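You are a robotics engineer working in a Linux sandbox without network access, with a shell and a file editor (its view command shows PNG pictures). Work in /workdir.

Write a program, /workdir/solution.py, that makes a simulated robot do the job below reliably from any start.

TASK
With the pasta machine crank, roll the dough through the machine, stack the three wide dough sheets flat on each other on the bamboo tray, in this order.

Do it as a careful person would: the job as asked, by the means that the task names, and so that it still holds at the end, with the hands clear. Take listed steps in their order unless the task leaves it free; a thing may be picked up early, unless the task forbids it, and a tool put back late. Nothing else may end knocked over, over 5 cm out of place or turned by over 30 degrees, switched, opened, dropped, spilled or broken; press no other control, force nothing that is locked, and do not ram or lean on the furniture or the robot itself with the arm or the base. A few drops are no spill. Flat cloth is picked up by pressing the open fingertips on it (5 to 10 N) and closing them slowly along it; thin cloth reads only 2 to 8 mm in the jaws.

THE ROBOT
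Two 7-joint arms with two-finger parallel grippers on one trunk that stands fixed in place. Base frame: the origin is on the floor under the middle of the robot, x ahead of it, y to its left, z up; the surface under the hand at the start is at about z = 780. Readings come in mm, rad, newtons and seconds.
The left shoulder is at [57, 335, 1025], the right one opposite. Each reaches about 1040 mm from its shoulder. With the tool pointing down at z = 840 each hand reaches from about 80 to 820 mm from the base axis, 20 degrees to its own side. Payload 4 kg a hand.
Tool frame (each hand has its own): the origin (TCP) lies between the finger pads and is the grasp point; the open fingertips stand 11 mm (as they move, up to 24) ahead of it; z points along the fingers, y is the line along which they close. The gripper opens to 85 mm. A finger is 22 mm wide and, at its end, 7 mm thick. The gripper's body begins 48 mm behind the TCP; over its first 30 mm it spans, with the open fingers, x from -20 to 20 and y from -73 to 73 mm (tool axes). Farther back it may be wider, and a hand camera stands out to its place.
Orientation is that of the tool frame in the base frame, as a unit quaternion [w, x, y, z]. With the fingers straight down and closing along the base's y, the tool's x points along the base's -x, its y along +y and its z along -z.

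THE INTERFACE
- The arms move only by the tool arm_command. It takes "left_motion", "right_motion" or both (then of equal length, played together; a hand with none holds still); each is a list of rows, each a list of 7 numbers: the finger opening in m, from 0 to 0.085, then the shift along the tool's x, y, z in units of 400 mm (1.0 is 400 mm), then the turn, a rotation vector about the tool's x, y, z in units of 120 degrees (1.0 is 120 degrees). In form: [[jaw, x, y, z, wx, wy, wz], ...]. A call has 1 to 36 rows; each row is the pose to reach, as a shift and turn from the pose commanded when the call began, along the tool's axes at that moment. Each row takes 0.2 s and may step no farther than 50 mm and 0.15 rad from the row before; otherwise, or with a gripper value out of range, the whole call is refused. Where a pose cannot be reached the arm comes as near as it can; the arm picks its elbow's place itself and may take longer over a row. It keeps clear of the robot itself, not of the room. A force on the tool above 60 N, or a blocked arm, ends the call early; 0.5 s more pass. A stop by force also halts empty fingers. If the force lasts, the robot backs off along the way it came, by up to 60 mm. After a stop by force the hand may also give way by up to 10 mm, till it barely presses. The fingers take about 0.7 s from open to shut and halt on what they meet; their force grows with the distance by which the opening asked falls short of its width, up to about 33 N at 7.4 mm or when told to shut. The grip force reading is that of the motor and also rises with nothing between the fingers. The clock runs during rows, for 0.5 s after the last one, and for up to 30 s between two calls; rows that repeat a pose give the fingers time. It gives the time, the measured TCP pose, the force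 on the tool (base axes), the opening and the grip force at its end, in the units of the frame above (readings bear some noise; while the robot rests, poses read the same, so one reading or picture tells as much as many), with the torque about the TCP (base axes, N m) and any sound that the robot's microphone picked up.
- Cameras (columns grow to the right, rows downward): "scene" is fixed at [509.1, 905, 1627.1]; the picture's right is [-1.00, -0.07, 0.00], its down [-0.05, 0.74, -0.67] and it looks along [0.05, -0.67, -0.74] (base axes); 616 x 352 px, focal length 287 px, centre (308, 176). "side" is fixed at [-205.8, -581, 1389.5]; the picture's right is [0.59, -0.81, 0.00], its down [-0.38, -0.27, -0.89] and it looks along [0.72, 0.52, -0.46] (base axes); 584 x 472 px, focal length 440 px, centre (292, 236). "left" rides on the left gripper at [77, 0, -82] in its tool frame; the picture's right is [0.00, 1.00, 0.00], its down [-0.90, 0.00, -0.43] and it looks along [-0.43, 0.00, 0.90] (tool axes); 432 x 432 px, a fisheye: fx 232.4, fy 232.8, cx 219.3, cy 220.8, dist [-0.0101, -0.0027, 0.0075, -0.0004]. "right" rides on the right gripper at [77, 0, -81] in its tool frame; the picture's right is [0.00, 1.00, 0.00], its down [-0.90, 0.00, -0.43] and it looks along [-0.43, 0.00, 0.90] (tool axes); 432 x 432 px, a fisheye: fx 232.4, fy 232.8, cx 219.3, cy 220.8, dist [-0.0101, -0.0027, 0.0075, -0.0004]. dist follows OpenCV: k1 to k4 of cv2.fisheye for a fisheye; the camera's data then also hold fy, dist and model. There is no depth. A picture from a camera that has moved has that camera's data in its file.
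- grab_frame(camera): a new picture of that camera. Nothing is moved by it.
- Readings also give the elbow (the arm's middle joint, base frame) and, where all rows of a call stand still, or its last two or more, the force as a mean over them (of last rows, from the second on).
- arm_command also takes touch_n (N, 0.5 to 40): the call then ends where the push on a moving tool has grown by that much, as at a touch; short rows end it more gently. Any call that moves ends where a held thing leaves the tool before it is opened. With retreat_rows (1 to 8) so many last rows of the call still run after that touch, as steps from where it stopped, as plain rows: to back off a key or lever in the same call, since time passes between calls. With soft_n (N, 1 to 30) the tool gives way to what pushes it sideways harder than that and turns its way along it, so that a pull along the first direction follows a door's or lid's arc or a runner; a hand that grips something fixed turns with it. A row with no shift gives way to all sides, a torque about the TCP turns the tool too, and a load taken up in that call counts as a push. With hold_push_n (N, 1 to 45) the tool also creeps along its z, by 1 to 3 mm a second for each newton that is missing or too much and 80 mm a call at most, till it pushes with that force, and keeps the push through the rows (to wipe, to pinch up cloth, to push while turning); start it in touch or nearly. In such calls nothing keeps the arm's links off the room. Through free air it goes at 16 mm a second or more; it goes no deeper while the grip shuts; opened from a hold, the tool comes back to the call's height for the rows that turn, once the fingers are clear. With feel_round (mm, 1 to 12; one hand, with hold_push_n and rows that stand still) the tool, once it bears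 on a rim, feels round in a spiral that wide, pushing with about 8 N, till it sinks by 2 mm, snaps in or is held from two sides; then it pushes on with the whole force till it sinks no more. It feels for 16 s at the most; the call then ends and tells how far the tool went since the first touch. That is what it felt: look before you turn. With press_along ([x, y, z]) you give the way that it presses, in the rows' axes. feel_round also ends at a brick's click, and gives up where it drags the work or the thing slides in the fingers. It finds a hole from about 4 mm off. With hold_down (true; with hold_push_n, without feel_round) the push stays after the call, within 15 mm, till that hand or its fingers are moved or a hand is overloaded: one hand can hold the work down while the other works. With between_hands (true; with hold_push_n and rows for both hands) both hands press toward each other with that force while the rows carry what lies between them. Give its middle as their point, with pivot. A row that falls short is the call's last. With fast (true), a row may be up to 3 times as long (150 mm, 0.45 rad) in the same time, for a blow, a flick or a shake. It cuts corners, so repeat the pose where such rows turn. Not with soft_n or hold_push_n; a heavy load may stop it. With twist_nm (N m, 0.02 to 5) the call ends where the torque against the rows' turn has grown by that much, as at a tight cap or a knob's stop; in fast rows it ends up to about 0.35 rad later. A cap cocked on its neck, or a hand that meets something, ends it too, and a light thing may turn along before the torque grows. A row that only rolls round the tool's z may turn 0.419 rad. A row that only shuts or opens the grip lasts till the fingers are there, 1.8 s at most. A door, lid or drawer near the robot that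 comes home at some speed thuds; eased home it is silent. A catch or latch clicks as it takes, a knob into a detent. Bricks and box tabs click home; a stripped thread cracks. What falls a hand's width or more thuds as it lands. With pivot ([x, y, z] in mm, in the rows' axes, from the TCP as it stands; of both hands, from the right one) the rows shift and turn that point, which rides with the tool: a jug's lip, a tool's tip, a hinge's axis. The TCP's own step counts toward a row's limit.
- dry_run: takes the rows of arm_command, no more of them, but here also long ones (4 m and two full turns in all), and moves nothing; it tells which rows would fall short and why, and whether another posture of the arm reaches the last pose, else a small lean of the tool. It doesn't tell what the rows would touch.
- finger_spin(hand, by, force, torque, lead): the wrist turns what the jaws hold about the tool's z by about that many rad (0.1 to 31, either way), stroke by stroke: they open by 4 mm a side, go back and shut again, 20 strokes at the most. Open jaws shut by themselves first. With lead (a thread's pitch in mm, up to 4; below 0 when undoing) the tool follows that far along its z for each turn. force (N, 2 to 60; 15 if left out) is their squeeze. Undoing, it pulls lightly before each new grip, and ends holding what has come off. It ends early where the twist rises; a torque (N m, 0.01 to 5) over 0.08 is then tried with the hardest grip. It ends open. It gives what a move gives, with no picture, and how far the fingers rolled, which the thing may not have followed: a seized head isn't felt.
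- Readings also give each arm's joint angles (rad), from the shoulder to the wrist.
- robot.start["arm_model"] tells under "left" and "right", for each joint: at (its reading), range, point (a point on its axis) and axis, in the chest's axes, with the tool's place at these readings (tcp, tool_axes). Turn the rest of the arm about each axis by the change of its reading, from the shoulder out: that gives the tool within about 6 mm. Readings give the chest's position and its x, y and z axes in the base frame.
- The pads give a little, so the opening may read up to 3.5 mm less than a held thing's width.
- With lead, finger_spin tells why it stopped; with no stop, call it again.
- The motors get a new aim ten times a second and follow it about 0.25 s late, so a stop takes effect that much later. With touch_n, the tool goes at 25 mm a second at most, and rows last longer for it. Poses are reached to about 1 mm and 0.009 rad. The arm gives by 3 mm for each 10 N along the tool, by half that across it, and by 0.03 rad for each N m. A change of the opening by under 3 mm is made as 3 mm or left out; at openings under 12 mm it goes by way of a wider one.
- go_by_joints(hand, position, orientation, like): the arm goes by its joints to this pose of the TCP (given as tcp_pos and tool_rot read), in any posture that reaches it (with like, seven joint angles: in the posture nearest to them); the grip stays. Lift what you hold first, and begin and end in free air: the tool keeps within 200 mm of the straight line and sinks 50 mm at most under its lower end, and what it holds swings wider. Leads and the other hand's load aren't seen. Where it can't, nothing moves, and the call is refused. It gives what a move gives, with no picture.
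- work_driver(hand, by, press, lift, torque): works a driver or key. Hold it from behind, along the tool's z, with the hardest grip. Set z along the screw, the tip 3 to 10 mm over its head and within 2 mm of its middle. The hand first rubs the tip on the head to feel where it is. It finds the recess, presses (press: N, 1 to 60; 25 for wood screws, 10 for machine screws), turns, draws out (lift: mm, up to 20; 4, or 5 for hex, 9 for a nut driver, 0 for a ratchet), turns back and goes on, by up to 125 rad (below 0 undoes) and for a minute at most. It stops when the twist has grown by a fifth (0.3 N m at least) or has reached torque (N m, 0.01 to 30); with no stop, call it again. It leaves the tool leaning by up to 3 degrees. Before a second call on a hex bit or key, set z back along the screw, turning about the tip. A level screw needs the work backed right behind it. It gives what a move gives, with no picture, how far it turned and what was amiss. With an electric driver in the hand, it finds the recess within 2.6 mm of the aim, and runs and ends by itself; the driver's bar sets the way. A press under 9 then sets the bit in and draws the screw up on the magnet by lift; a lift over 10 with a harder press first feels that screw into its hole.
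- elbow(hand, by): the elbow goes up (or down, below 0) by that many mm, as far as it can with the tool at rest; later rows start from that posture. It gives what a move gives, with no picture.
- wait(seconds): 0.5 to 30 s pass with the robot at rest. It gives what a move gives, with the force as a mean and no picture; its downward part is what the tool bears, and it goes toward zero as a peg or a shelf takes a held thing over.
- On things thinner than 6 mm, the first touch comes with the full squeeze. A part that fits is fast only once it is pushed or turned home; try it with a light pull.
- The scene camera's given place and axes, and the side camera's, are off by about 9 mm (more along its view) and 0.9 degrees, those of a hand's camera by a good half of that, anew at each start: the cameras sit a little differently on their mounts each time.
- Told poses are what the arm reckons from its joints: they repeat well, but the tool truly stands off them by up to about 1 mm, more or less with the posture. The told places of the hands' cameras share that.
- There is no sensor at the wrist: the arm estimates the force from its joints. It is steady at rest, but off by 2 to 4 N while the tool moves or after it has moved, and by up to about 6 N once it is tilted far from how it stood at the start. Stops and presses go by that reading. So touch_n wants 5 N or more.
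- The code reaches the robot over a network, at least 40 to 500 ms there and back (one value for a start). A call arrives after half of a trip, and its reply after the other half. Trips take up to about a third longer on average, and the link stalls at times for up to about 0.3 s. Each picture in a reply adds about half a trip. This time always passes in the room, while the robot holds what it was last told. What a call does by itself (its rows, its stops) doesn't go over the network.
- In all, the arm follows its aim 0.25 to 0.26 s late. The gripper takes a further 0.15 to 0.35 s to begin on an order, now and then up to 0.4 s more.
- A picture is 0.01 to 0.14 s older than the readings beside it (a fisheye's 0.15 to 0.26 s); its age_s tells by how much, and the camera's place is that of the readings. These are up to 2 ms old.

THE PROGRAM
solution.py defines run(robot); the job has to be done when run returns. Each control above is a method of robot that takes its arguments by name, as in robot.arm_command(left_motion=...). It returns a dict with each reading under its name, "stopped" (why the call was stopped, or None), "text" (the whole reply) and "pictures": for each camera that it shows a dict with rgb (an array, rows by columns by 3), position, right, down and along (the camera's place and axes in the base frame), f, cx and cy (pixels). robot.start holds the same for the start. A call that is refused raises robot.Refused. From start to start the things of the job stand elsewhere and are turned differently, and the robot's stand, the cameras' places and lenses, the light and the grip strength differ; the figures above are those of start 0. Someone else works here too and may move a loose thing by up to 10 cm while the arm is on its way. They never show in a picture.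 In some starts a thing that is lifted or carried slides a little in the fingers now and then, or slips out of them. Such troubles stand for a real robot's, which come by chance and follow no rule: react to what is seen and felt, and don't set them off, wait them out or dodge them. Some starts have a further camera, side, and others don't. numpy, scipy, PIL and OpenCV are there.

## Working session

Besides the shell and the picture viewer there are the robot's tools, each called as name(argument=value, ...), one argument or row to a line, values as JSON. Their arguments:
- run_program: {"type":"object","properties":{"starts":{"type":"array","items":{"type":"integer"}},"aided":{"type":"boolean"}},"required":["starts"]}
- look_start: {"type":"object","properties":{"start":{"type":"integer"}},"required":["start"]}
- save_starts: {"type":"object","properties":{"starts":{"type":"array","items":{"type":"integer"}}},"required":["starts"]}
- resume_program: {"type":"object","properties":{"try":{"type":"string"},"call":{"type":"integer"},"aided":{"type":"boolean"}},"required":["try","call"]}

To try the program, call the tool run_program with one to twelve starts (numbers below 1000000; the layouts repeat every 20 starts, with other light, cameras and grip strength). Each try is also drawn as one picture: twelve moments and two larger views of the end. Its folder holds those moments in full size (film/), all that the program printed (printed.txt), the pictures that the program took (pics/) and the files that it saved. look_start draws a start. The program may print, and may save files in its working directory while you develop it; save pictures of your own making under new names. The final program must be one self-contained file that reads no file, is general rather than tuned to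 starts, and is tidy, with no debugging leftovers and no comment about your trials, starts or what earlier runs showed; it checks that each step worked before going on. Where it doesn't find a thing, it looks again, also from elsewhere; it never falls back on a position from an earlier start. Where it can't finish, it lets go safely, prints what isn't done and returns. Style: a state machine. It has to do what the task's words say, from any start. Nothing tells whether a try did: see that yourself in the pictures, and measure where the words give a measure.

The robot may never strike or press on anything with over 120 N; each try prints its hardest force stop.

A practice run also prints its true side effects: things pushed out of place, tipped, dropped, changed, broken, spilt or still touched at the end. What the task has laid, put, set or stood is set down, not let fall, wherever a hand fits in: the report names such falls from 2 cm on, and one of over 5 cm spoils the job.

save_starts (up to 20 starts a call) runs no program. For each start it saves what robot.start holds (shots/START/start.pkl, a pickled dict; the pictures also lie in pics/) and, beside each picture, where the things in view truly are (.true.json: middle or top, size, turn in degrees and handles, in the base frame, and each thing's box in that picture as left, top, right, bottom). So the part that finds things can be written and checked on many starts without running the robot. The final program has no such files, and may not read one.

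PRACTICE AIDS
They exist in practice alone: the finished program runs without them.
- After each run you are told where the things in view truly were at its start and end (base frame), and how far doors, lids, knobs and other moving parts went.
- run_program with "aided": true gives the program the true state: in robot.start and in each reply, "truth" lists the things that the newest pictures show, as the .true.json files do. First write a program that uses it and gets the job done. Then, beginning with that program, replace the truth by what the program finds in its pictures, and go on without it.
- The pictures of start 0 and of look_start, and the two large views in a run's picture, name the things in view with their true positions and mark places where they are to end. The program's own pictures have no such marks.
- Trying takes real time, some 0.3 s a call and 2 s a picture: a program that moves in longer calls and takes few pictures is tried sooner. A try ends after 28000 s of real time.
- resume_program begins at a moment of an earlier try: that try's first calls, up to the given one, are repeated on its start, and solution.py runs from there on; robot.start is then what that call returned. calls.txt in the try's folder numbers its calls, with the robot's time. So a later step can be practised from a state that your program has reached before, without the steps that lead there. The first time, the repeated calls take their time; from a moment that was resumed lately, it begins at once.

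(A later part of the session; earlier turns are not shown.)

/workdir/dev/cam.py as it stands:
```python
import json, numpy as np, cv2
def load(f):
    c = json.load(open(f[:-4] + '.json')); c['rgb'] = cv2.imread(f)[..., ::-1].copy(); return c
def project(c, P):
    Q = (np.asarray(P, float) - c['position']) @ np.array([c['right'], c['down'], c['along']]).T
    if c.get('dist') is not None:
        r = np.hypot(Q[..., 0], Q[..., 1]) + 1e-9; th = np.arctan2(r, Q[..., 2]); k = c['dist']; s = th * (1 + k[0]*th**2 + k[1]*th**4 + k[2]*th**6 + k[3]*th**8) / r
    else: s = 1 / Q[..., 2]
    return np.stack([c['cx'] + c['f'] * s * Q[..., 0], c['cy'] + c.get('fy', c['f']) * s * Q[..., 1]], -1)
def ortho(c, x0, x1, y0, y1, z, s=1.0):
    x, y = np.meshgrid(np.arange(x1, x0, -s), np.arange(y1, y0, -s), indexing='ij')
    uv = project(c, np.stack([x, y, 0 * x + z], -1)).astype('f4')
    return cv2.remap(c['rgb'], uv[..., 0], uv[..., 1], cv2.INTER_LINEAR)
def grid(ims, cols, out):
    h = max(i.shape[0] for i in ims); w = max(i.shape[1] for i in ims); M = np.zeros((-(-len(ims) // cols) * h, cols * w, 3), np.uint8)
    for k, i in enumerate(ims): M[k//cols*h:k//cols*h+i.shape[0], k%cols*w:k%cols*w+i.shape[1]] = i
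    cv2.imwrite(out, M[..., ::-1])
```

run_program(
  starts=[223,221,230,232,233,236,237,238,239,222,224,235],
)

```text
start 223: the program ran to its end; ended at 379 s after 173 calls; force stops 0; side effects: none; picture: runs/065_start223/film.png
truly, at the start (base frame, mm): pasta machine crank middle [503.0, -445.0, 871.0], turned to -0.0 degrees (shut 0.0, open 360.0); flattened dough piece middle [532.0, -497.0, 901.0]; dough sheet middle [804.0, -226.0, 782.0]; dough sheet middle [740.0, -235.0, 782.0]; dough sheet middle [676.0, -235.0, 782.0]; bamboo tray middle [727.0, 509.0, 796.0], turned -92.0 degrees; purple spatula middle [522.0, -246.0, 784.0], turned -151.0 degrees; dough lump middle [616.0, 124.0, 827.0]; floury dough bowl middle [608.0, 108.0, 827.0], turned -90.0 degrees; plain roller middle [566.0, -498.0, 880.0], turned to -0.0 degrees (shut 0.0, open 360.0); thickness dial middle [668.0, -486.0, 880.0], turned to 45.0 degrees (shut 0.0, open 270.0); left wide noodle roller middle [563.0, -549.0, 887.0], turned to 0.0 degrees (shut 0.0, open 360.0)
truly, at the end (base frame, mm): pasta machine crank middle [503.0, -445.0, 871.0], turned to 720.5 degrees (shut 0.0, open 360.0); flattened dough piece middle [541.0, -412.0, 789.0]; dough sheet middle [606.0, 453.0, 800.0]; dough sheet middle [598.0, 442.0, 795.0]; dough sheet middle [599.0, 422.0, 793.0]; bamboo tray middle [727.0, 509.0, 796.0], turned -92.0 degrees; thickness dial middle [668.0, -486.0, 880.0], turned to 45.0 degrees (shut 0.0, open 270.0); purple spatula middle [522.0, -246.0, 784.0], turned -151.0 degrees; pepper packet middle [813.0, -476.0, 820.0]; plain roller middle [566.0, -498.0, 880.0], turned to 720.5 degrees (shut 0.0, open 360.0); baking powder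 lid middle [750.0, -535.0, 884.0], turned 100.0 degrees; baking powder tub middle [750.0, -535.0, 835.0], turned 100.0 degrees; margarine lid middle [865.0, -512.0, 866.0], turned -65.0 degrees; dough ball middle [864.0, -43.0, 795.0]; margarine tub middle [865.0, -512.0, 826.0], turned -65.0 degrees; blue plastic basin middle [814.0, -536.0, 829.0], turned -90.0 degrees
truly, parts that move: pasta machine crank turns from 0 (shut) to 360 (open) degrees: -0 at the start, -0 to 720.5 on the way, 720.5 at the end; plain roller turns from 0 (shut) to 360 (open) degrees: -0 at the start, -0 to 720.5 on the way, 720.5 at the end; thickness dial turns from 0 (shut) to 270 (open) degrees: 45 at the start, 44.9 to 45 on the way, 45 at the end; left wide noodle roller turns from 0 (shut) to 360 (open) degrees: 0 at the start, 0 to 0 on the way, 0 at the end; right wide noodle roller turns from 0 (shut) to 360 (open) degrees: 0 at the start, 0 to 0 on the way, 0 at the end; left fine noodle roller turns from 0 (shut) to 360 (open) degrees: 0 at the start, 0 to 0 on the way, 0 at the end; right fine noodle roller turns from 0 (shut) to 360 (open) degrees: 0 at the start, 0 to 0 on the way, 0 at the end
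The dough is rolled and the sheets are stacked.

start 221: the program ran to its end; ended at 420 s after 172 calls; force stops 0; side effects: none; picture: runs/065_start221/film.png
truly, at the start (base frame, mm): pasta machine crank middle [503.0, -495.0, 871.0], turned to -0.0 degrees (shut 0.0, open 360.0); flattened dough piece middle [532.0, -547.0, 901.0]; dough sheet middle [804.0, -276.0, 782.0]; dough sheet middle [740.0, -286.0, 782.0]; dough sheet middle [676.0, -285.0, 782.0]; bamboo tray middle [636.0, 440.0, 796.0], turned -83.0 degrees; purple spatula middle [522.0, -296.0, 784.0], turned -151.0 degrees; plain roller middle [566.0, -548.0, 880.0], turned to -0.0 degrees (shut 0.0, open 360.0); dough lump middle [616.0, 74.0, 827.0]; floury dough bowl middle [608.0, 58.0, 827.0], turned -90.0 degrees; thickness dial middle [668.0, -536.0, 880.0], turned to 45.0 degrees (shut 0.0, open 270.0); left wide noodle roller middle [563.0, -600.0, 887.0], turned to 0.0 degrees (shut 0.0, open 360.0); right wide noodle roller middle [562.0, -617.0, 887.0], turned to 0.0 degrees (shut 0.0, open 360.0); left fine noodle roller middle [561.0, -635.0, 887.0], turned to 0.0 degrees (shut 0.0, open 360.0); right fine noodle roller middle [560.0, -652.0, 887.0], turned to 0.0 degrees (shut 0.0, open 360.0); baking powder lid middle [750.0, -585.0, 884.0], turned 100.0 degrees
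truly, at the end (base frame, mm): pasta machine crank middle [503.0, -495.0, 871.0], turned to 720.2 degrees (shut 0.0, open 360.0); flattened dough piece middle [541.0, -460.0, 789.0]; dough sheet middle [560.0, 407.0, 798.0]; dough sheet middle [554.0, 389.0, 795.0]; dough sheet middle [551.0, 394.0, 792.0]; bamboo tray middle [636.0, 440.0, 796.0], turned -83.0 degrees; thickness dial middle [668.0, -536.0, 880.0], turned to 45.0 degrees (shut 0.0, open 270.0); purple spatula middle [522.0, -296.0, 784.0], turned -151.0 degrees; pepper packet middle [813.0, -526.0, 820.0]; baking powder lid middle [750.0, -585.0, 884.0], turned 100.0 degrees; plain roller middle [566.0, -548.0, 880.0], turned to 720.2 degrees (shut 0.0, open 360.0); baking powder tub middle [750.0, -585.0, 835.0], turned 100.0 degrees; margarine lid middle [865.0, -563.0, 866.0], turned -65.0 degrees; dough ball middle [864.0, -93.0, 795.0]; margarine tub middle [865.0, -563.0, 826.0], turned -65.0 degrees; blue plastic basin middle [814.0, -586.0, 829.0], turned -90.0 degrees
truly, parts that move: pasta machine crank turns from 0 (shut) to 360 (open) degrees: -0 at the start, -0 to 720.4 on the way, 720.2 at the end; plain roller turns from 0 (shut) to 360 (open) degrees: -0 at the start, -0 to 720.4 on the way, 720.2 at the end; thickness dial turns from 0 (shut) to 270 (open) degrees: 45 at the start, 44.9 to 45 on the way, 45 at the end; left wide noodle roller turns from 0 (shut) to 360 (open) degrees: 0 at the start, 0 to 0 on the way, 0 at the end; right wide noodle roller turns from 0 (shut) to 360 (open) degrees: 0 at the start, 0 to 0 on the way, 0 at the end; left fine noodle roller turns from 0 (shut) to 360 (open) degrees: 0 at the start, 0 to 0 on the way, 0 at the end; right fine noodle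 roller turns from 0 (shut) to 360 (open) degrees: 0 at the start, 0 to 0 on the way, 0 at the end
The dough is rolled and the sheets are stacked.

start 230: the program ran to its end; ended at 388 s after 172 calls; force stops 0; side effects: none; picture: runs/065_start230/film.png
truly, at the start (base frame, mm): pasta machine crank middle [503.0, -445.0, 871.0], turned to -0.0 degrees (shut 0.0, open 360.0); flattened dough piece middle [532.0, -497.0, 901.0]; dough sheet middle [804.0, -226.0, 782.0]; dough sheet middle [740.0, -236.0, 782.0]; dough sheet middle [676.0, -235.0, 782.0]; bamboo tray middle [733.0, 463.0, 796.0], turned -90.0 degrees; purple spatula middle [522.0, -246.0, 784.0], turned -151.0 degrees; dough lump middle [616.0, 124.0, 827.0]; floury dough bowl middle [608.0, 108.0, 827.0], turned -90.0 degrees; plain roller middle [566.0, -498.0, 880.0], turned to -0.0 degrees (shut 0.0, open 360.0); thickness dial middle [668.0, -486.0, 880.0], turned to 45.0 degrees (shut 0.0, open 270.0); left wide noodle roller middle [563.0, -550.0, 887.0], turned to 0.0 degrees (shut 0.0, open 360.0); right wide noodle roller middle [562.0, -567.0, 887.0], turned to 0.0 degrees (shut 0.0, open 360.0); left fine noodle roller middle [561.0, -585.0, 887.0], turned to 0.0 degrees (shut 0.0, open 360.0); right fine noodle roller middle [560.0, -602.0, 887.0], turned to 0.0 degrees (shut 0.0, open 360.0); baking powder lid middle [750.0, -535.0, 884.0], turned 100.0 degrees
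truly, at the end (base frame, mm): pasta machine crank middle [503.0, -445.0, 872.0], turned to 721.2 degrees (shut 0.0, open 360.0); flattened dough piece middle [541.0, -412.0, 789.0]; dough sheet middle [616.0, 410.0, 799.0]; dough sheet middle [611.0, 401.0, 795.0]; dough sheet middle [612.0, 400.0, 792.0]; bamboo tray middle [733.0, 463.0, 796.0], turned -90.0 degrees; thickness dial middle [668.0, -486.0, 880.0], turned to 45.0 degrees (shut 0.0, open 270.0); purple spatula middle [522.0, -246.0, 784.0], turned -151.0 degrees; dried celery packet middle [771.0, -482.0, 807.0]; pepper packet middle [813.0, -476.0, 820.0]; plain roller middle [566.0, -498.0, 880.0], turned to 721.2 degrees (shut 0.0, open 360.0); baking powder lid middle [750.0, -535.0, 884.0], turned 100.0 degrees; baking powder tub middle [750.0, -535.0, 835.0], turned 100.0 degrees; margarine lid middle [865.0, -513.0, 866.0], turned -65.0 degrees; dough ball middle [864.0, -43.0, 795.0]; margarine tub middle [865.0, -513.0, 826.0], turned -65.0 degrees
truly, parts that move: pasta machine crank turns from 0 (shut) to 360 (open) degrees: -0 at the start, -0 to 721.2 on the way, 721.2 at the end; plain roller turns from 0 (shut) to 360 (open) degrees: -0 at the start, -0 to 721.2 on the way, 721.2 at the end; thickness dial turns from 0 (shut) to 270 (open) degrees: 45 at the start, 44.9 to 45 on the way, 45 at the end; left wide noodle roller turns from 0 (shut) to 360 (open) degrees: 0 at the start, 0 to 0 on the way, 0 at the end; right wide noodle roller turns from 0 (shut) to 360 (open) degrees: 0 at the start, 0 to 0 on the way, 0 at the end; left fine noodle roller turns from 0 (shut) to 360 (open) degrees: 0 at the start, 0 to 0 on the way, 0 at the end; right fine noodle roller turns from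 0 (shut) to 360 (open) degrees: 0 at the start, 0 to 0 on the way, 0 at the end
The dough is rolled and the sheets are stacked.

start 232: the program ran to its end; ended at 393 s after 172 calls; force stops 0; side effects: none; picture: runs/065_start232/film.png
truly, at the start (base frame, mm): pasta machine crank middle [503.0, -495.0, 871.0], turned to -0.0 degrees (shut 0.0, open 360.0); flattened dough piece middle [532.0, -547.0, 901.0]; dough sheet middle [804.0, -276.0, 782.0]; dough sheet middle [740.0, -286.0, 782.0]; dough sheet middle [676.0, -285.0, 782.0]; bamboo tray middle [695.0, 449.0, 796.0], turned -97.0 degrees; purple spatula middle [522.0, -296.0, 784.0], turned -151.0 degrees; dough lump middle [616.0, 74.0, 827.0]; floury dough bowl middle [608.0, 58.0, 827.0], turned -90.0 degrees; plain roller middle [566.0, -548.0, 880.0], turned to -0.0 degrees (shut 0.0, open 360.0); thickness dial middle [668.0, -536.0, 880.0], turned to 45.0 degrees (shut 0.0, open 270.0); left wide noodle roller middle [563.0, -600.0, 887.0], turned to 0.0 degrees (shut 0.0, open 360.0); right wide noodle roller middle [562.0, -617.0, 887.0], turned to 0.0 degrees (shut 0.0, open 360.0); left fine noodle roller middle [561.0, -635.0, 887.0], turned to 0.0 degrees (shut 0.0, open 360.0); dough ball middle [797.0, 105.0, 797.0]; right fine noodle roller middle [560.0, -652.0, 887.0], turned to 0.0 degrees (shut 0.0, open 360.0)
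truly, at the end (base frame, mm): pasta machine crank middle [503.0, -495.0, 871.0], turned to 720.1 degrees (shut 0.0, open 360.0); flattened dough piece middle [541.0, -462.0, 789.0]; dough sheet middle [591.0, 434.0, 799.0]; dough sheet middle [575.0, 420.0, 795.0]; dough sheet middle [583.0, 427.0, 792.0]; bamboo tray middle [695.0, 449.0, 796.0], turned -97.0 degrees; thickness dial middle [668.0, -536.0, 880.0], turned to 45.0 degrees (shut 0.0, open 270.0); purple spatula middle [522.0, -296.0, 784.0], turned -151.0 degrees; pepper packet middle [813.0, -526.0, 820.0]; plain roller middle [566.0, -548.0, 880.0], turned to 720.1 degrees (shut 0.0, open 360.0); baking powder lid middle [750.0, -585.0, 884.0], turned 100.0 degrees; baking powder tub middle [750.0, -585.0, 835.0], turned 100.0 degrees; margarine lid middle [865.0, -563.0, 866.0], turned -65.0 degrees; dough ball middle [864.0, -93.0, 795.0]; margarine tub middle [865.0, -563.0, 826.0], turned -65.0 degrees; blue plastic basin middle [814.0, -586.0, 829.0], turned -90.0 degrees
truly, parts that move: pasta machine crank turns from 0 (shut) to 360 (open) degrees: -0 at the start, -0 to 720.1 on the way, 720.1 at the end; plain roller turns from 0 (shut) to 360 (open) degrees: -0 at the start, -0 to 720.1 on the way, 720.1 at the end; thickness dial turns from 0 (shut) to 270 (open) degrees: 45 at the start, 44.9 to 45 on the way, 45 at the end; left wide noodle roller turns from 0 (shut) to 360 (open) degrees: 0 at the start, 0 to 0 on the way, 0 at the end; right wide noodle roller turns from 0 (shut) to 360 (open) degrees: 0 at the start, 0 to 0 on the way, 0 at the end; left fine noodle roller turns from 0 (shut) to 360 (open) degrees: 0 at the start, 0 to 0 on the way, 0 at the end; right fine noodle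 roller turns from 0 (shut) to 360 (open) degrees: 0 at the start, 0 to 0 on the way, 0 at the end
The dough is rolled and the sheets are stacked.

start 233: the program ran to its end; ended at 424 s after 172 calls; force stops 0; side effects: none; picture: runs/065_start233/film.png
truly, at the start (base frame, mm): pasta machine crank middle [503.0, -495.0, 871.0], turned to -0.0 degrees (shut 0.0, open 360.0); flattened dough piece middle [532.0, -547.0, 901.0]; dough sheet middle [804.0, -276.0, 782.0]; dough sheet middle [740.0, -286.0, 782.0]; dough sheet middle [676.0, -285.0, 782.0]; bamboo tray middle [705.0, 461.0, 796.0], turned -91.0 degrees; purple spatula middle [522.0, -296.0, 784.0], turned -151.0 degrees; dough lump middle [616.0, 74.0, 827.0]; floury dough bowl middle [608.0, 58.0, 827.0], turned -90.0 degrees; plain roller middle [566.0, -548.0, 880.0], turned to -0.0 degrees (shut 0.0, open 360.0); thickness dial middle [668.0, -536.0, 880.0], turned to 45.0 degrees (shut 0.0, open 270.0); left wide noodle roller middle [563.0, -600.0, 887.0], turned to 0.0 degrees (shut 0.0, open 360.0); right wide noodle roller middle [562.0, -617.0, 887.0], turned to 0.0 degrees (shut 0.0, open 360.0); left fine noodle roller middle [561.0, -635.0, 887.0], turned to 0.0 degrees (shut 0.0, open 360.0); right fine noodle roller middle [560.0, -652.0, 887.0], turned to 0.0 degrees (shut 0.0, open 360.0)
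truly, at the end (base frame, mm): pasta machine crank middle [503.0, -495.0, 871.0], turned to 719.9 degrees (shut 0.0, open 360.0); flattened dough piece middle [541.0, -463.0, 789.0]; dough sheet middle [593.0, 424.0, 798.0]; dough sheet middle [581.0, 410.0, 795.0]; dough sheet middle [587.0, 419.0, 792.0]; bamboo tray middle [705.0, 461.0, 796.0], turned -91.0 degrees; thickness dial middle [668.0, -536.0, 880.0], turned to 45.0 degrees (shut 0.0, open 270.0); purple spatula middle [522.0, -296.0, 784.0], turned -151.0 degrees; pepper packet middle [813.0, -526.0, 820.0]; plain roller middle [566.0, -548.0, 880.0], turned to 719.9 degrees (shut 0.0, open 360.0); baking powder lid middle [750.0, -585.0, 884.0], turned 100.0 degrees; baking powder tub middle [750.0, -585.0, 835.0], turned 100.0 degrees; margarine lid middle [865.0, -563.0, 866.0], turned -65.0 degrees; dough ball middle [864.0, -93.0, 795.0]; margarine tub middle [865.0, -563.0, 826.0], turned -65.0 degrees; blue plastic basin middle [814.0, -586.0, 829.0], turned -90.0 degrees
truly, parts that move: pasta machine crank turns from 0 (shut) to 360 (open) degrees: -0 at the start, -0 to 719.9 on the way, 719.9 at the end; plain roller turns from 0 (shut) to 360 (open) degrees: -0 at the start, -0 to 719.9 on the way, 719.9 at the end; thickness dial turns from 0 (shut) to 270 (open) degrees: 45 at the start, 44.9 to 45 on the way, 45 at the end; left wide noodle roller turns from 0 (shut) to 360 (open) degrees: 0 at the start, 0 to 0 on the way, 0 at the end; right wide noodle roller turns from 0 (shut) to 360 (open) degrees: 0 at the start, 0 to 0 on the way, 0 at the end; left fine noodle roller turns from 0 (shut) to 360 (open) degrees: 0 at the start, 0 to 0 on the way, 0 at the end; right fine noodle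 roller turns from 0 (shut) to 360 (open) degrees: 0 at the start, 0 to 0 on the way, 0 at the end
The dough is rolled and the sheets are stacked.

start 236: the program ran to its end; ended at 372 s after 172 calls; force stops 0; side effects: none; picture: runs/065_start236/film.png
truly, at the start (base frame, mm): pasta machine crank middle [503.0, -495.0, 871.0], turned to -0.0 degrees (shut 0.0, open 360.0); flattened dough piece middle [532.0, -547.0, 901.0]; dough sheet middle [804.0, -276.0, 782.0]; dough sheet middle [740.0, -286.0, 782.0]; dough sheet middle [676.0, -285.0, 782.0]; bamboo tray middle [662.0, 468.0, 796.0], turned -88.0 degrees; dough lump middle [616.0, 74.0, 827.0]; floury dough bowl middle [608.0, 58.0, 827.0], turned -90.0 degrees; purple spatula middle [522.0, -296.0, 784.0], turned -151.0 degrees; plain roller middle [566.0, -548.0, 880.0], turned to -0.0 degrees (shut 0.0, open 360.0)
truly, at the end (base frame, mm): pasta machine crank middle [503.0, -495.0, 871.0], turned to 720.4 degrees (shut 0.0, open 360.0); flattened dough piece middle [541.0, -462.0, 789.0]; dough sheet middle [579.0, 428.0, 798.0]; dough sheet middle [571.0, 414.0, 795.0]; dough sheet middle [572.0, 419.0, 792.0]; bamboo tray middle [662.0, 468.0, 796.0], turned -88.0 degrees; thickness dial middle [668.0, -536.0, 880.0], turned to 45.0 degrees (shut 0.0, open 270.0); purple spatula middle [522.0, -296.0, 784.0], turned -151.0 degrees; dried celery packet middle [771.0, -532.0, 807.0]; pepper packet middle [813.0, -526.0, 820.0]; baking powder lid middle [750.0, -585.0, 884.0], turned 100.0 degrees; plain roller middle [566.0, -548.0, 880.0], turned to 720.4 degrees (shut 0.0, open 360.0); baking powder tub middle [750.0, -585.0, 835.0], turned 100.0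 degrees; margarine lid middle [865.0, -563.0, 866.0], turned -65.0 degrees; dough ball middle [864.0, -93.0, 795.0]; margarine tub middle [865.0, -563.0, 826.0], turned -65.0 degrees
truly, parts that move: pasta machine crank turns from 0 (shut) to 360 (open) degrees: -0 at the start, -0 to 720.5 on the way, 720.4 at the end; plain roller turns from 0 (shut) to 360 (open) degrees: -0 at the start, -0 to 720.5 on the way, 720.4 at the end; left wide noodle roller turns from 0 (shut) to 360 (open) degrees: 0 at the start, 0 to 0 on the way, 0 at the end; right wide noodle roller turns from 0 (shut) to 360 (open) degrees: 0 at the start, 0 to 0 on the way, 0 at the end; left fine noodle roller turns from 0 (shut) to 360 (open) degrees: 0 at the start, 0 to 0 on the way, 0 at the end; right fine noodle roller turns from 0 (shut) to 360 (open) degrees: 0 at the start, 0 to 0 on the way, 0 at the end; thickness dial turns from 0 (shut) to 270 (open) degrees: 45 at the start, 44.9 to 45 on the way, 45 at the end
The dough is rolled and the sheets are stacked.

start 237: the program ran to its end; ended at 430 s after 179 calls; force stops 0; side effects: none; picture: runs/065_start237/film.png
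truly, at the start (base frame, mm): pasta machine crank middle [503.0, -495.0, 871.0], turned to -0.0 degrees (shut 0.0, open 360.0); flattened dough piece middle [532.0, -547.0, 901.0]; dough sheet middle [804.0, -276.0, 782.0]; dough sheet middle [740.0, -286.0, 782.0]; dough sheet middle [676.0, -285.0, 782.0]; bamboo tray middle [705.0, 456.0, 796.0], turned -95.0 degrees; dough lump middle [616.0, 74.0, 827.0]; floury dough bowl middle [608.0, 58.0, 827.0], turned -90.0 degrees; purple spatula middle [522.0, -296.0, 784.0], turned -151.0 degrees; dough ball middle [797.0, 105.0, 797.0]; dough ball middle [811.0, 57.0, 797.0]; rested dough strip middle [819.0, 304.0, 791.0], its own corners [[738.0, 330.0, 791.0], [735.0, 301.0, 791.0], [899.0, 280.0, 790.0], [902.0, 309.0, 791.0]], 100% lying open; dough ball middle [853.0, 111.0, 796.0]; plain roller middle [566.0, -548.0, 880.0], turned to -0.0 degrees (shut 0.0, open 360.0); rested dough strip middle [833.0, 341.0, 791.0], its own corners [[760.0, 362.0, 790.0], [758.0, 336.0, 790.0], [906.0, 322.0, 790.0], [908.0, 347.0, 790.0]], 100% lying open; dough ball middle [859.0, 54.0, 795.0]
truly, at the end (base frame, mm): pasta machine crank middle [503.0, -495.0, 871.0], turned to 719.9 degrees (shut 0.0, open 360.0); flattened dough piece middle [541.0, -462.0, 789.0]; dough sheet middle [584.0, 429.0, 798.0]; dough sheet middle [571.0, 414.0, 795.0]; dough sheet middle [571.0, 414.0, 792.0]; bamboo tray middle [705.0, 456.0, 796.0], turned -95.0 degrees; thickness dial middle [668.0, -536.0, 880.0], turned to 45.0 degrees (shut 0.0, open 270.0); purple spatula middle [522.0, -296.0, 784.0], turned -151.0 degrees; pepper packet middle [813.0, -526.0, 820.0]; plain roller middle [566.0, -548.0, 880.0], turned to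 719.9 degrees (shut 0.0, open 360.0); baking powder lid middle [750.0, -585.0, 884.0], turned 100.0 degrees; baking powder tub middle [750.0, -585.0, 835.0], turned 100.0 degrees; margarine lid middle [865.0, -563.0, 866.0], turned -65.0 degrees; dough ball middle [864.0, -93.0, 795.0]; margarine tub middle [865.0, -563.0, 826.0], turned -65.0 degrees; blue plastic basin middle [814.0, -586.0, 829.0], turned -90.0 degrees
truly, parts that move: pasta machine crank turns from 0 (shut) to 360 (open) degrees: -0 at the start, -0 to 719.9 on the way, 719.9 at the end; plain roller turns from 0 (shut) to 360 (open) degrees: -0 at the start, -0 to 719.9 on the way, 719.9 at the end; right wide noodle roller turns from 0 (shut) to 360 (open) degrees: 0 at the start, 0 to 0 on the way, 0 at the end; left fine noodle roller turns from 0 (shut) to 360 (open) degrees: 0 at the start, 0 to 0 on the way, 0 at the end; right fine noodle roller turns from 0 (shut) to 360 (open) degrees: 0 at the start, 0 to 0 on the way, 0 at the end; thickness dial turns from 0 (shut) to 270 (open) degrees: 45 at the start, 44.9 to 45 on the way, 45 at the end; left wide noodle roller turns from 0 (shut) to 360 (open) degrees: 0 at the start, 0 to 0 on the way, 0 at the end
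The dough is rolled and the sheets are stacked.

start 238: the program ran to its end; ended at 401 s after 177 calls; force stops 0; side effects: none; picture: runs/065_start238/film.png
truly, at the start (base frame, mm): pasta machine crank middle [503.0, -595.0, 871.0], turned to -0.0 degrees (shut 0.0, open 360.0); flattened dough piece middle [532.0, -647.0, 901.0]; dough sheet middle [804.0, -376.0, 782.0]; dough sheet middle [740.0, -386.0, 782.0]; dough sheet middle [676.0, -385.0, 782.0]; bamboo tray middle [680.0, 353.0, 796.0], turned -87.0 degrees; dough lump middle [616.0, -26.0, 827.0]; floury dough bowl middle [608.0, -42.0, 827.0], turned -90.0 degrees; purple spatula middle [522.0, -396.0, 784.0], turned -151.0 degrees; dough ball middle [797.0, 5.0, 797.0]; dough ball middle [811.0, -43.0, 797.0]; plain roller middle [566.0, -648.0, 880.0], turned to -0.0 degrees (shut 0.0, open 360.0); dough ball middle [853.0, 11.0, 796.0]; rested dough strip middle [812.0, 218.0, 791.0], its own corners [[729.0, 233.0, 791.0], [730.0, 204.0, 791.0], [896.0, 205.0, 790.0], [895.0, 233.0, 791.0]], 100% lying open; dough ball middle [859.0, -46.0, 795.0]; left wide noodle roller middle [563.0, -700.0, 887.0], turned to 0.0 degrees (shut 0.0, open 360.0)
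truly, at the end (base frame, mm): pasta machine crank middle [503.0, -595.0, 871.0], turned to 720.4 degrees (shut 0.0, open 360.0); flattened dough piece middle [541.0, -561.0, 789.0]; dough sheet middle [600.0, 319.0, 798.0]; dough sheet middle [583.0, 305.0, 795.0]; dough sheet middle [586.0, 310.0, 792.0]; bamboo tray middle [680.0, 353.0, 796.0], turned -87.0 degrees; thickness dial middle [668.0, -636.0, 880.0], turned to 45.0 degrees (shut 0.0, open 270.0); purple spatula middle [522.0, -396.0, 784.0], turned -151.0 degrees; dried celery packet middle [771.0, -632.0, 807.0]; pepper packet middle [813.0, -626.0, 820.0]; plain roller middle [566.0, -648.0, 880.0], turned to 720.4 degrees (shut 0.0, open 360.0); baking powder lid middle [750.0, -685.0, 884.0], turned 100.0 degrees; baking powder tub middle [750.0, -685.0, 835.0], turned 100.0 degrees; margarine lid middle [865.0, -663.0, 866.0], turned -65.0 degrees; dough ball middle [864.0, -193.0, 795.0]; left wide noodle roller middle [563.0, -700.0, 887.0], turned to 0.0 degrees (shut 0.0, open 360.0)
truly, parts that move: pasta machine crank turns from 0 (shut) to 360 (open) degrees: -0 at the start, -0 to 720.4 on the way, 720.4 at the end; plain roller turns from 0 (shut) to 360 (open) degrees: -0 at the start, -0 to 720.4 on the way, 720.4 at the end; left wide noodle roller turns from 0 (shut) to 360 (open) degrees: 0 at the start, 0 to 0 on the way, 0 at the end; right wide noodle roller turns from 0 (shut) to 360 (open) degrees: 0 at the start, 0 to 0 on the way, 0 at the end; left fine noodle roller turns from 0 (shut) to 360 (open) degrees: 0 at the start, 0 to 0 on the way, 0 at the end; right fine noodle roller turns from 0 (shut) to 360 (open) degrees: 0 at the start, 0 to 0 on the way, 0 at the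 end; thickness dial turns from 0 (shut) to 270 (open) degrees: 45 at the start, 44.9 to 45 on the way, 45 at the end
The dough is rolled and the sheets are stacked.

start 239: the program ran to its end; ended at 391 s after 172 calls; force stops 0; side effects: none; picture: runs/065_start239/film.png
truly, at the start (base frame, mm): pasta machine crank middle [503.0, -495.0, 871.0], turned to -0.0 degrees (shut 0.0, open 360.0); flattened dough piece middle [532.0, -547.0, 901.0]; dough sheet middle [804.0, -276.0, 782.0]; dough sheet middle [740.0, -285.0, 782.0]; dough sheet middle [676.0, -285.0, 782.0]; bamboo tray middle [712.0, 433.0, 796.0], turned -86.0 degrees; dough lump middle [616.0, 74.0, 827.0]; floury dough bowl middle [608.0, 58.0, 827.0], turned -90.0 degrees; purple spatula middle [522.0, -296.0, 784.0], turned -151.0 degrees; plain roller middle [566.0, -548.0, 880.0], turned to -0.0 degrees (shut 0.0, open 360.0)
truly, at the end (base frame, mm): pasta machine crank middle [503.0, -495.0, 872.0], turned to 720.7 degrees (shut 0.0, open 360.0); flattened dough piece middle [542.0, -461.0, 789.0]; dough sheet middle [630.0, 398.0, 798.0]; dough sheet middle [620.0, 386.0, 795.0]; dough sheet middle [621.0, 387.0, 792.0]; bamboo tray middle [712.0, 433.0, 796.0], turned -86.0 degrees; thickness dial middle [668.0, -536.0, 880.0], turned to 45.0 degrees (shut 0.0, open 270.0); purple spatula middle [522.0, -296.0, 784.0], turned -151.0 degrees; dried celery packet middle [771.0, -532.0, 807.0]; pepper packet middle [813.0, -526.0, 820.0]; baking powder lid middle [750.0, -585.0, 884.0], turned 100.0 degrees; plain roller middle [566.0, -548.0, 880.0], turned to 720.7 degrees (shut 0.0, open 360.0); baking powder tub middle [750.0, -585.0, 835.0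], turned 100.0 degrees; margarine lid middle [865.0, -562.0, 866.0], turned -65.0 degrees; dough ball middle [864.0, -93.0, 795.0]; margarine tub middle [865.0, -562.0, 826.0], turned -65.0 degrees
truly, parts that move: pasta machine crank turns from 0 (shut) to 360 (open) degrees: -0 at the start, -0 to 720.7 on the way, 720.7 at the end; plain roller turns from 0 (shut) to 360 (open) degrees: -0 at the start, -0 to 720.7 on the way, 720.7 at the end; left wide noodle roller turns from 0 (shut) to 360 (open) degrees: 0 at the start, 0 to 0 on the way, 0 at the end; right wide noodle roller turns from 0 (shut) to 360 (open) degrees: 0 at the start, 0 to 0 on the way, 0 at the end; left fine noodle roller turns from 0 (shut) to 360 (open) degrees: 0 at the start, 0 to 0 on the way, 0 at the end; right fine noodle roller turns from 0 (shut) to 360 (open) degrees: 0 at the start, 0 to 0 on the way, 0 at the end; thickness dial turns from 0 (shut) to 270 (open) degrees: 45 at the start, 44.9 to 45 on the way, 45 at the end
The dough is rolled and the sheets are stacked.

start 222: the program ran to its end; ended at 419 s after 172 calls; force stops 0; side effects: none; picture: runs/065_start222/film.png
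truly, at the start (base frame, mm): pasta machine crank middle [503.0, -495.0, 871.0], turned to -0.0 degrees (shut 0.0, open 360.0); flattened dough piece middle [532.0, -547.0, 901.0]; dough sheet middle [804.0, -276.0, 782.0]; dough sheet middle [740.0, -285.0, 782.0]; dough sheet middle [676.0, -285.0, 782.0]; bamboo tray middle [645.0, 463.0, 796.0], turned -94.0 degrees; dough lump middle [616.0, 74.0, 827.0]; floury dough bowl middle [608.0, 58.0, 827.0], turned -90.0 degrees; purple spatula middle [522.0, -296.0, 784.0], turned -151.0 degrees; dough ball middle [797.0, 105.0, 797.0]; rested dough strip middle [762.0, 314.0, 791.0], its own corners [[681.0, 337.0, 791.0], [678.0, 309.0, 791.0], [843.0, 291.0, 790.0], [846.0, 320.0, 791.0]], 100% lying open; dough ball middle [811.0, 57.0, 797.0]; rested dough strip middle [776.0, 351.0, 791.0], its own corners [[702.0, 370.0, 791.0], [701.0, 344.0, 790.0], [849.0, 333.0, 790.0], [850.0, 359.0, 790.0]], 100% lying open; dough ball middle [853.0, 111.0, 796.0]; rested dough strip middle [763.0, 390.0, 791.0], its own corners [[675.0, 411.0, 790.0], [674.0, 380.0, 791.0], [851.0, 370.0, 791.0], [852.0, 401.0, 791.0]], 100% lying open; dough ball middle [859.0, 55.0, 795.0]
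truly, at the end (base frame, mm): pasta machine crank middle [503.0, -495.0, 872.0], turned to 720.9 degrees (shut 0.0, open 360.0); flattened dough piece middle [541.0, -461.0, 789.0]; dough sheet middle [556.0, 439.0, 798.0]; dough sheet middle [543.0, 426.0, 795.0]; dough sheet middle [553.0, 435.0, 792.0]; bamboo tray middle [645.0, 463.0, 796.0], turned -94.0 degrees; thickness dial middle [668.0, -536.0, 880.0], turned to 45.0 degrees (shut 0.0, open 270.0); purple spatula middle [522.0, -296.0, 784.0], turned -151.0 degrees; pepper packet middle [813.0, -526.0, 820.0]; plain roller middle [566.0, -548.0, 880.0], turned to 720.9 degrees (shut 0.0, open 360.0); baking powder lid middle [750.0, -585.0, 884.0], turned 100.0 degrees; baking powder tub middle [750.0, -585.0, 835.0], turned 100.0 degrees; margarine lid middle [865.0, -562.0, 866.0], turned -65.0 degrees; dough ball middle [864.0, -93.0, 795.0]; left wide noodle roller middle [563.0, -599.0, 887.0], turned to 0.0 degrees (shut 0.0, open 360.0); margarine tub middle [865.0, -562.0, 826.0], turned -65.0 degrees
truly, parts that move: pasta machine crank turns from 0 (shut) to 360 (open) degrees: -0 at the start, -0 to 720.9 on the way, 720.9 at the end; plain roller turns from 0 (shut) to 360 (open) degrees: -0 at the start, -0 to 720.9 on the way, 720.9 at the end; left wide noodle roller turns from 0 (shut) to 360 (open) degrees: 0 at the start, 0 to 0 on the way, 0 at the end; right wide noodle roller turns from 0 (shut) to 360 (open) degrees: 0 at the start, 0 to 0 on the way, 0 at the end; left fine noodle roller turns from 0 (shut) to 360 (open) degrees: 0 at the start, 0 to 0 on the way, 0 at the end; right fine noodle roller turns from 0 (shut) to 360 (open) degrees: 0 at the start, 0 to 0 on the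 way, 0 at the end; thickness dial turns from 0 (shut) to 270 (open) degrees: 45 at the start, 44.9 to 45 on the way, 45 at the end
The dough is rolled and the sheets are stacked.

start 224: the program ran to its end; ended at 371 s after 172 calls; force stops 0; side effects: none; picture: runs/065_start224/film.png
truly, at the start (base frame, mm): pasta machine crank middle [503.0, -495.0, 871.0], turned to -0.0 degrees (shut 0.0, open 360.0); flattened dough piece middle [532.0, -547.0, 901.0]; dough sheet middle [804.0, -276.0, 782.0]; dough sheet middle [740.0, -286.0, 782.0]; dough sheet middle [676.0, -285.0, 782.0]; bamboo tray middle [722.0, 445.0, 796.0], turned -85.0 degrees; dough lump middle [616.0, 74.0, 827.0]; floury dough bowl middle [608.0, 58.0, 827.0], turned -90.0 degrees; purple spatula middle [522.0, -296.0, 784.0], turned -151.0 degrees; plain roller middle [566.0, -548.0, 880.0], turned to -0.0 degrees (shut 0.0, open 360.0); left wide noodle roller middle [563.0, -600.0, 887.0], turned to 0.0 degrees (shut 0.0, open 360.0); thickness dial middle [668.0, -536.0, 880.0], turned to 45.0 degrees (shut 0.0, open 270.0); right wide noodle roller middle [562.0, -617.0, 887.0], turned to 0.0 degrees (shut 0.0, open 360.0); left fine noodle roller middle [561.0, -635.0, 887.0], turned to 0.0 degrees (shut 0.0, open 360.0); right fine noodle roller middle [560.0, -652.0, 887.0], turned to 0.0 degrees (shut 0.0, open 360.0)
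truly, at the end (base frame, mm): pasta machine crank middle [503.0, -495.0, 871.0], turned to 719.9 degrees (shut 0.0, open 360.0); flattened dough piece middle [541.0, -461.0, 789.0]; dough sheet middle [634.0, 397.0, 799.0]; dough sheet middle [627.0, 387.0, 795.0]; dough sheet middle [626.0, 386.0, 792.0]; bamboo tray middle [721.0, 445.0, 796.0], turned -85.0 degrees; thickness dial middle [668.0, -536.0, 880.0], turned to 45.0 degrees (shut 0.0, open 270.0); purple spatula middle [522.0, -296.0, 784.0], turned -151.0 degrees; dried celery packet middle [771.0, -532.0, 807.0]; pepper packet middle [813.0, -526.0, 820.0]; baking powder lid middle [750.0, -585.0, 884.0], turned 100.0 degrees; plain roller middle [566.0, -548.0, 880.0], turned to 719.9 degrees (shut 0.0, open 360.0); baking powder tub middle [750.0, -585.0, 835.0], turned 100.0 degrees; margarine lid middle [865.0, -563.0, 866.0], turned -65.0 degrees; dough ball middle [864.0, -93.0, 795.0]; margarine tub middle [865.0, -563.0, 826.0], turned -65.0 degrees
truly, parts that move: pasta machine crank turns from 0 (shut) to 360 (open) degrees: -0 at the start, -0 to 719.9 on the way, 719.9 at the end; plain roller turns from 0 (shut) to 360 (open) degrees: -0 at the start, -0 to 719.9 on the way, 719.9 at the end; left wide noodle roller turns from 0 (shut) to 360 (open) degrees: 0 at the start, 0 to 0 on the way, 0 at the end; thickness dial turns from 0 (shut) to 270 (open) degrees: 45 at the start, 44.9 to 45 on the way, 45 at the end; right wide noodle roller turns from 0 (shut) to 360 (open) degrees: 0 at the start, 0 to 0 on the way, 0 at the end; left fine noodle roller turns from 0 (shut) to 360 (open) degrees: 0 at the start, 0 to 0 on the way, 0 at the end; right fine noodle roller turns from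 0 (shut) to 360 (open) degrees: 0 at the start, 0 to 0 on the way, 0 at the end
The dough is rolled and the sheets are stacked.

start 235: the program ran to its end; ended at 374 s after 175 calls; force stops 0; side effects: none; picture: runs/065_start235/film.png
truly, at the start (base frame, mm): pasta machine crank middle [503.0, -495.0, 871.0], turned to -0.0 degrees (shut 0.0, open 360.0); flattened dough piece middle [532.0, -547.0, 901.0]; dough sheet middle [804.0, -276.0, 782.0]; dough sheet middle [740.0, -285.0, 782.0]; dough sheet middle [676.0, -285.0, 782.0]; bamboo tray middle [723.0, 479.0, 796.0], turned -90.0 degrees; dough lump middle [616.0, 74.0, 827.0]; floury dough bowl middle [608.0, 58.0, 827.0], turned -90.0 degrees; purple spatula middle [522.0, -296.0, 784.0], turned -151.0 degrees; dough ball middle [797.0, 105.0, 797.0]
truly, at the end (base frame, mm): pasta machine crank middle [503.0, -495.0, 872.0], turned to 720.8 degrees (shut 0.0, open 360.0); flattened dough piece middle [541.0, -463.0, 789.0]; dough sheet middle [608.0, 432.0, 798.0]; dough sheet middle [600.0, 417.0, 795.0]; dough sheet middle [597.0, 419.0, 792.0]; bamboo tray middle [723.0, 479.0, 796.0], turned -90.0 degrees; thickness dial middle [668.0, -536.0, 880.0], turned to 45.0 degrees (shut 0.0, open 270.0); purple spatula middle [522.0, -296.0, 784.0], turned -151.0 degrees; pepper packet middle [813.0, -526.0, 820.0]; baking powder lid middle [750.0, -585.0, 884.0], turned 100.0 degrees; plain roller middle [566.0, -548.0, 880.0], turned to 720.8 degrees (shut 0.0, open 360.0); baking powder tub middle [750.0, -585.0, 835.0], turned 100.0 degrees; margarine lid middle [865.0, -562.0, 866.0], turned -65.0 degrees; dough ball middle [864.0, -93.0, 795.0]; margarine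 tub middle [865.0, -562.0, 826.0], turned -65.0 degrees; blue plastic basin middle [814.0, -586.0, 829.0], turned -90.0 degrees
truly, parts that move: pasta machine crank turns from 0 (shut) to 360 (open) degrees: -0 at the start, -0 to 720.8 on the way, 720.8 at the end; plain roller turns from 0 (shut) to 360 (open) degrees: -0 at the start, -0 to 720.8 on the way, 720.8 at the end; left wide noodle roller turns from 0 (shut) to 360 (open) degrees: 0 at the start, 0 to 0 on the way, 0 at the end; right wide noodle roller turns from 0 (shut) to 360 (open) degrees: 0 at the start, 0 to 0 on the way, 0 at the end; left fine noodle roller turns from 0 (shut) to 360 (open) degrees: 0 at the start, 0 to 0 on the way, 0 at the end; right fine noodle roller turns from 0 (shut) to 360 (open) degrees: 0 at the start, 0 to 0 on the way, 0 at the end; thickness dial turns from 0 (shut) to 270 (open) degrees: 45 at the start, 44.9 to 45 on the way, 45 at the end
The dough is rolled and the sheets are stacked.
```

```bash
cd /workdir; cat dev/fin.py; python3 dev/fin.py 065; cat dev/tops.py | head -20
```

```text
import sys,glob,json,numpy as np,cv2; sys.path.insert(0,'dev')
from cam import load,grid
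# usage: fin.py 0NN -> last close left view of each run of the batch
ims=[]
for d in sorted(sum((glob.glob(f'runs/{a}*') for a in sys.argv[1:]),[])):
    F=[f[:-5]+'.png' for f in sorted(glob.glob(f'{d}/pics/*_left.json')) if json.load(open(f))['position'][2]<1030 and abs(json.load(open(f))['right'][2])<0.1]
    im=load(F[-1])['rgb'][90:270,70:400].copy() if F else np.zeros((180,330,3),np.uint8)
    cv2.putText(im,d[5:],(3,12),0,0.45,(255,255,255),1); ims.append(im)
grid(ims,4,'/tmp/a.png')
import sys,glob,json,numpy as np,cv2; sys.path.insert(0,'dev')
from cam import load,grid
# usage: tops.py 0NN cols [step] -> all close left top views
ims=[]
for d in sorted(glob.glob(f'runs/{sys.argv[1]}*')):
    F=[f[:-5]+'.png' for f in sorted(glob.glob(f'{d}/pics/*_left.json')) if json.load(open(f))['position'][2]<1036 and abs(json.load(open(f))['right'][2])<0.1]
    for f in F[::int(sys.argv[3]) if len(sys.argv)>3 else 1]:
        im=load(f)['rgb'][100:260,90:400].copy(); cv2.putText(im,d[14:]+' '+f[-12:-9],(3,12),0,0.45,(255,255,255),1); ims.append(im)
grid(ims,int(sys.argv[2]),'/tmp/a.png')
```

View /tmp/a.png

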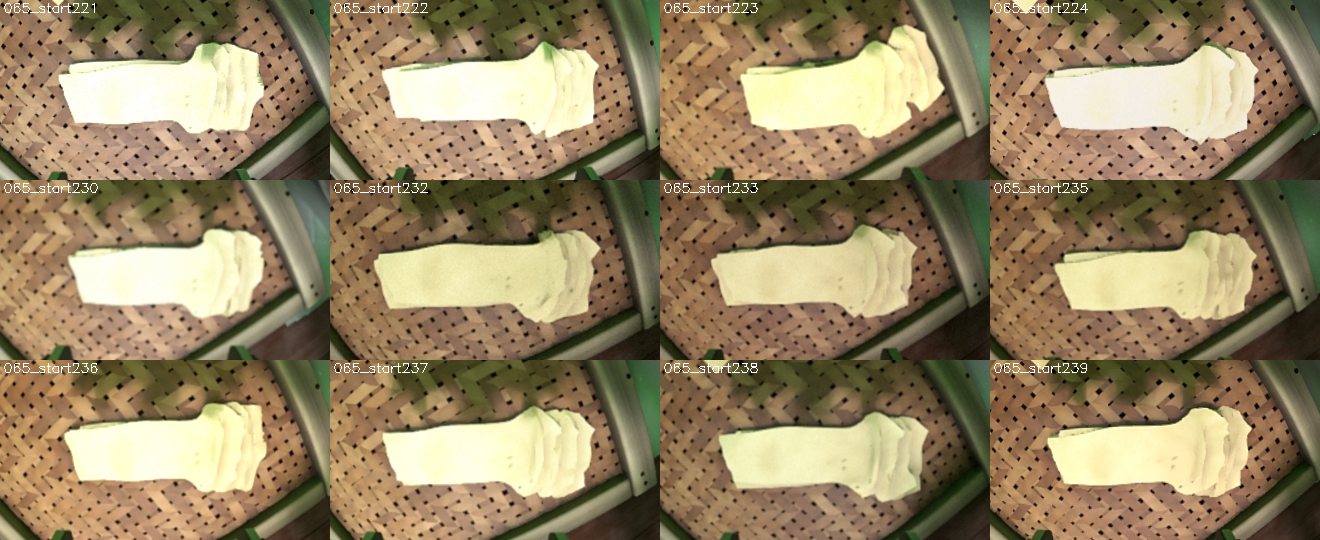

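```bash
cd /workdir && python3 - <<'E'
for s in (236,223,235,238,237):
    L=[l.split() for l in open(f'runs/065_start{s}/calls.txt') if l[0].isdigit()]
    t=[float(l[1]) for l in L]
    print(s,' '.join(('P' if l[3]=='grab_frame' else 'J' if l[3]=='go_by_joints' else f'{t[i]-t[i-1]:.1f}') for i,l in enumerate(L) if i>=75))
    print()
E
cmp solution.py runs/065_start223/solution.py && echo final-is-validated; grep -n "open(\|import os\|pickle\|truth\|start [0-9]" solution.py
```

```text
236 J 1.3 P P 2.8 P 1.6 P 1.5 0.9 1.9 3.1 1.0 1.2 1.3 2.8 7.1 3.6 1.1 2.4 P 6.0 2.6 3.6 3.3 3.8 3.6 P 1.6 P P 3.5 P 1.5 P 1.5 0.9 1.5 3.1 1.0 1.1 1.4 2.8 6.6 3.6 1.3 2.4 P 6.2 2.5 3.6 3.3 4.0 3.6 P 1.4 P P 3.4 P 1.4 P 2.2 1.7 2.1 1.2 1.6 P P 1.0 P 1.4 P 1.6 1.0 1.5 3.1 1.0 1.1 1.4 2.8 6.5 3.6 1.2 2.3 P 6.2 2.6 3.5 3.4 3.7 4.0 3.4 3.7 3.6 P 2.1

223 J 1.4 P P 2.5 P 1.6 P 1.6 1.1 1.9 3.2 1.0 1.7 1.4 2.8 6.5 3.8 1.3 2.5 P 6.1 2.6 3.6 3.4 3.9 3.5 P 1.4 P P 3.5 P 1.4 P 1.7 1.0 1.6 3.2 1.0 1.2 2.0 2.8 6.2 3.6 1.2 2.4 P 6.1 2.6 3.6 3.4 3.8 3.6 P 1.5 P P 3.5 P 1.5 P 2.4 1.5 2.4 1.2 1.7 P P 1.0 P 1.4 P 1.5 1.1 1.6 3.2 1.0 1.2 1.4 2.8 6.2 P 3.9 1.4 2.4 P 6.4 2.6 3.6 3.4 4.0 4.0 3.4 3.8 3.6 P 2.1

235 J 1.4 P P 3.0 P 1.6 P 1.5 0.9 2.0 3.1 1.0 1.2 1.3 2.8 6.7 3.6 1.2 2.3 P 5.8 2.6 3.5 3.5 3.8 3.6 P 1.6 P P 3.4 P 1.4 P 1.5 1.0 1.5 3.1 1.0 1.1 1.9 2.8 0.7 0.8 6.4 P 3.8 1.1 2.4 P 6.2 2.5 3.6 3.4 3.9 3.6 P 1.5 P P 3.4 P 1.4 P 2.3 1.6 2.2 1.1 2.4 P P 1.0 P 2.2 P 2.0 0.9 1.6 3.2 1.1 1.2 1.3 2.8 6.4 3.5 1.3 2.5 P 6.4 2.5 3.6 3.3 4.0 4.0 3.3 3.8 3.6 P 2.0

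238 1.9 P P J P J 1.6 P P 2.6 P 1.8 P 1.7 1.1 2.0 3.4 1.1 1.8 1.5 3.0 7.2 3.7 1.3 2.5 P 6.0 2.7 3.8 3.5 3.9 3.7 P 1.7 P P 3.7 P 1.8 P 1.7 1.1 1.7 3.3 1.1 1.3 1.5 3.0 7.1 3.7 1.3 2.5 P 6.3 2.7 3.7 3.6 3.9 3.7 P 1.7 P P 3.7 P 1.8 P 2.5 1.6 2.6 1.3 1.7 P P 1.2 P 1.9 P 1.8 1.2 1.9 3.3 1.2 1.3 1.5 3.0 6.9 3.5 1.3 2.6 P 7.1 2.7 3.7 3.5 4.0 4.1 3.5 3.9 3.8 P 2.4

237 J 1.6 P P 2.8 P 2.1 P 1.9 1.2 1.9 3.5 1.2 1.4 1.7 1.4 1.5 1.4 1.6 3.0 7.4 3.9 1.4 2.7 P 7.2 2.9 3.8 3.8 4.1 3.8 P 2.6 P P 3.8 P 2.0 P 2.1 1.2 1.8 3.4 1.3 1.5 1.8 1.4 1.7 3.0 7.0 P 4.0 1.4 2.8 P 6.6 2.8 3.9 3.6 4.2 3.9 P 1.8 P P 3.8 P 1.8 P 2.7 1.8 2.4 1.5 1.8 P P 1.4 P 1.8 P 2.1 1.3 1.7 3.4 1.2 1.5 1.7 3.0 6.8 3.9 1.4 2.8 P 6.6 2.9 3.8 3.7 4.2 4.2 3.7 4.0 3.9 P 2.7

final-is-validated
```

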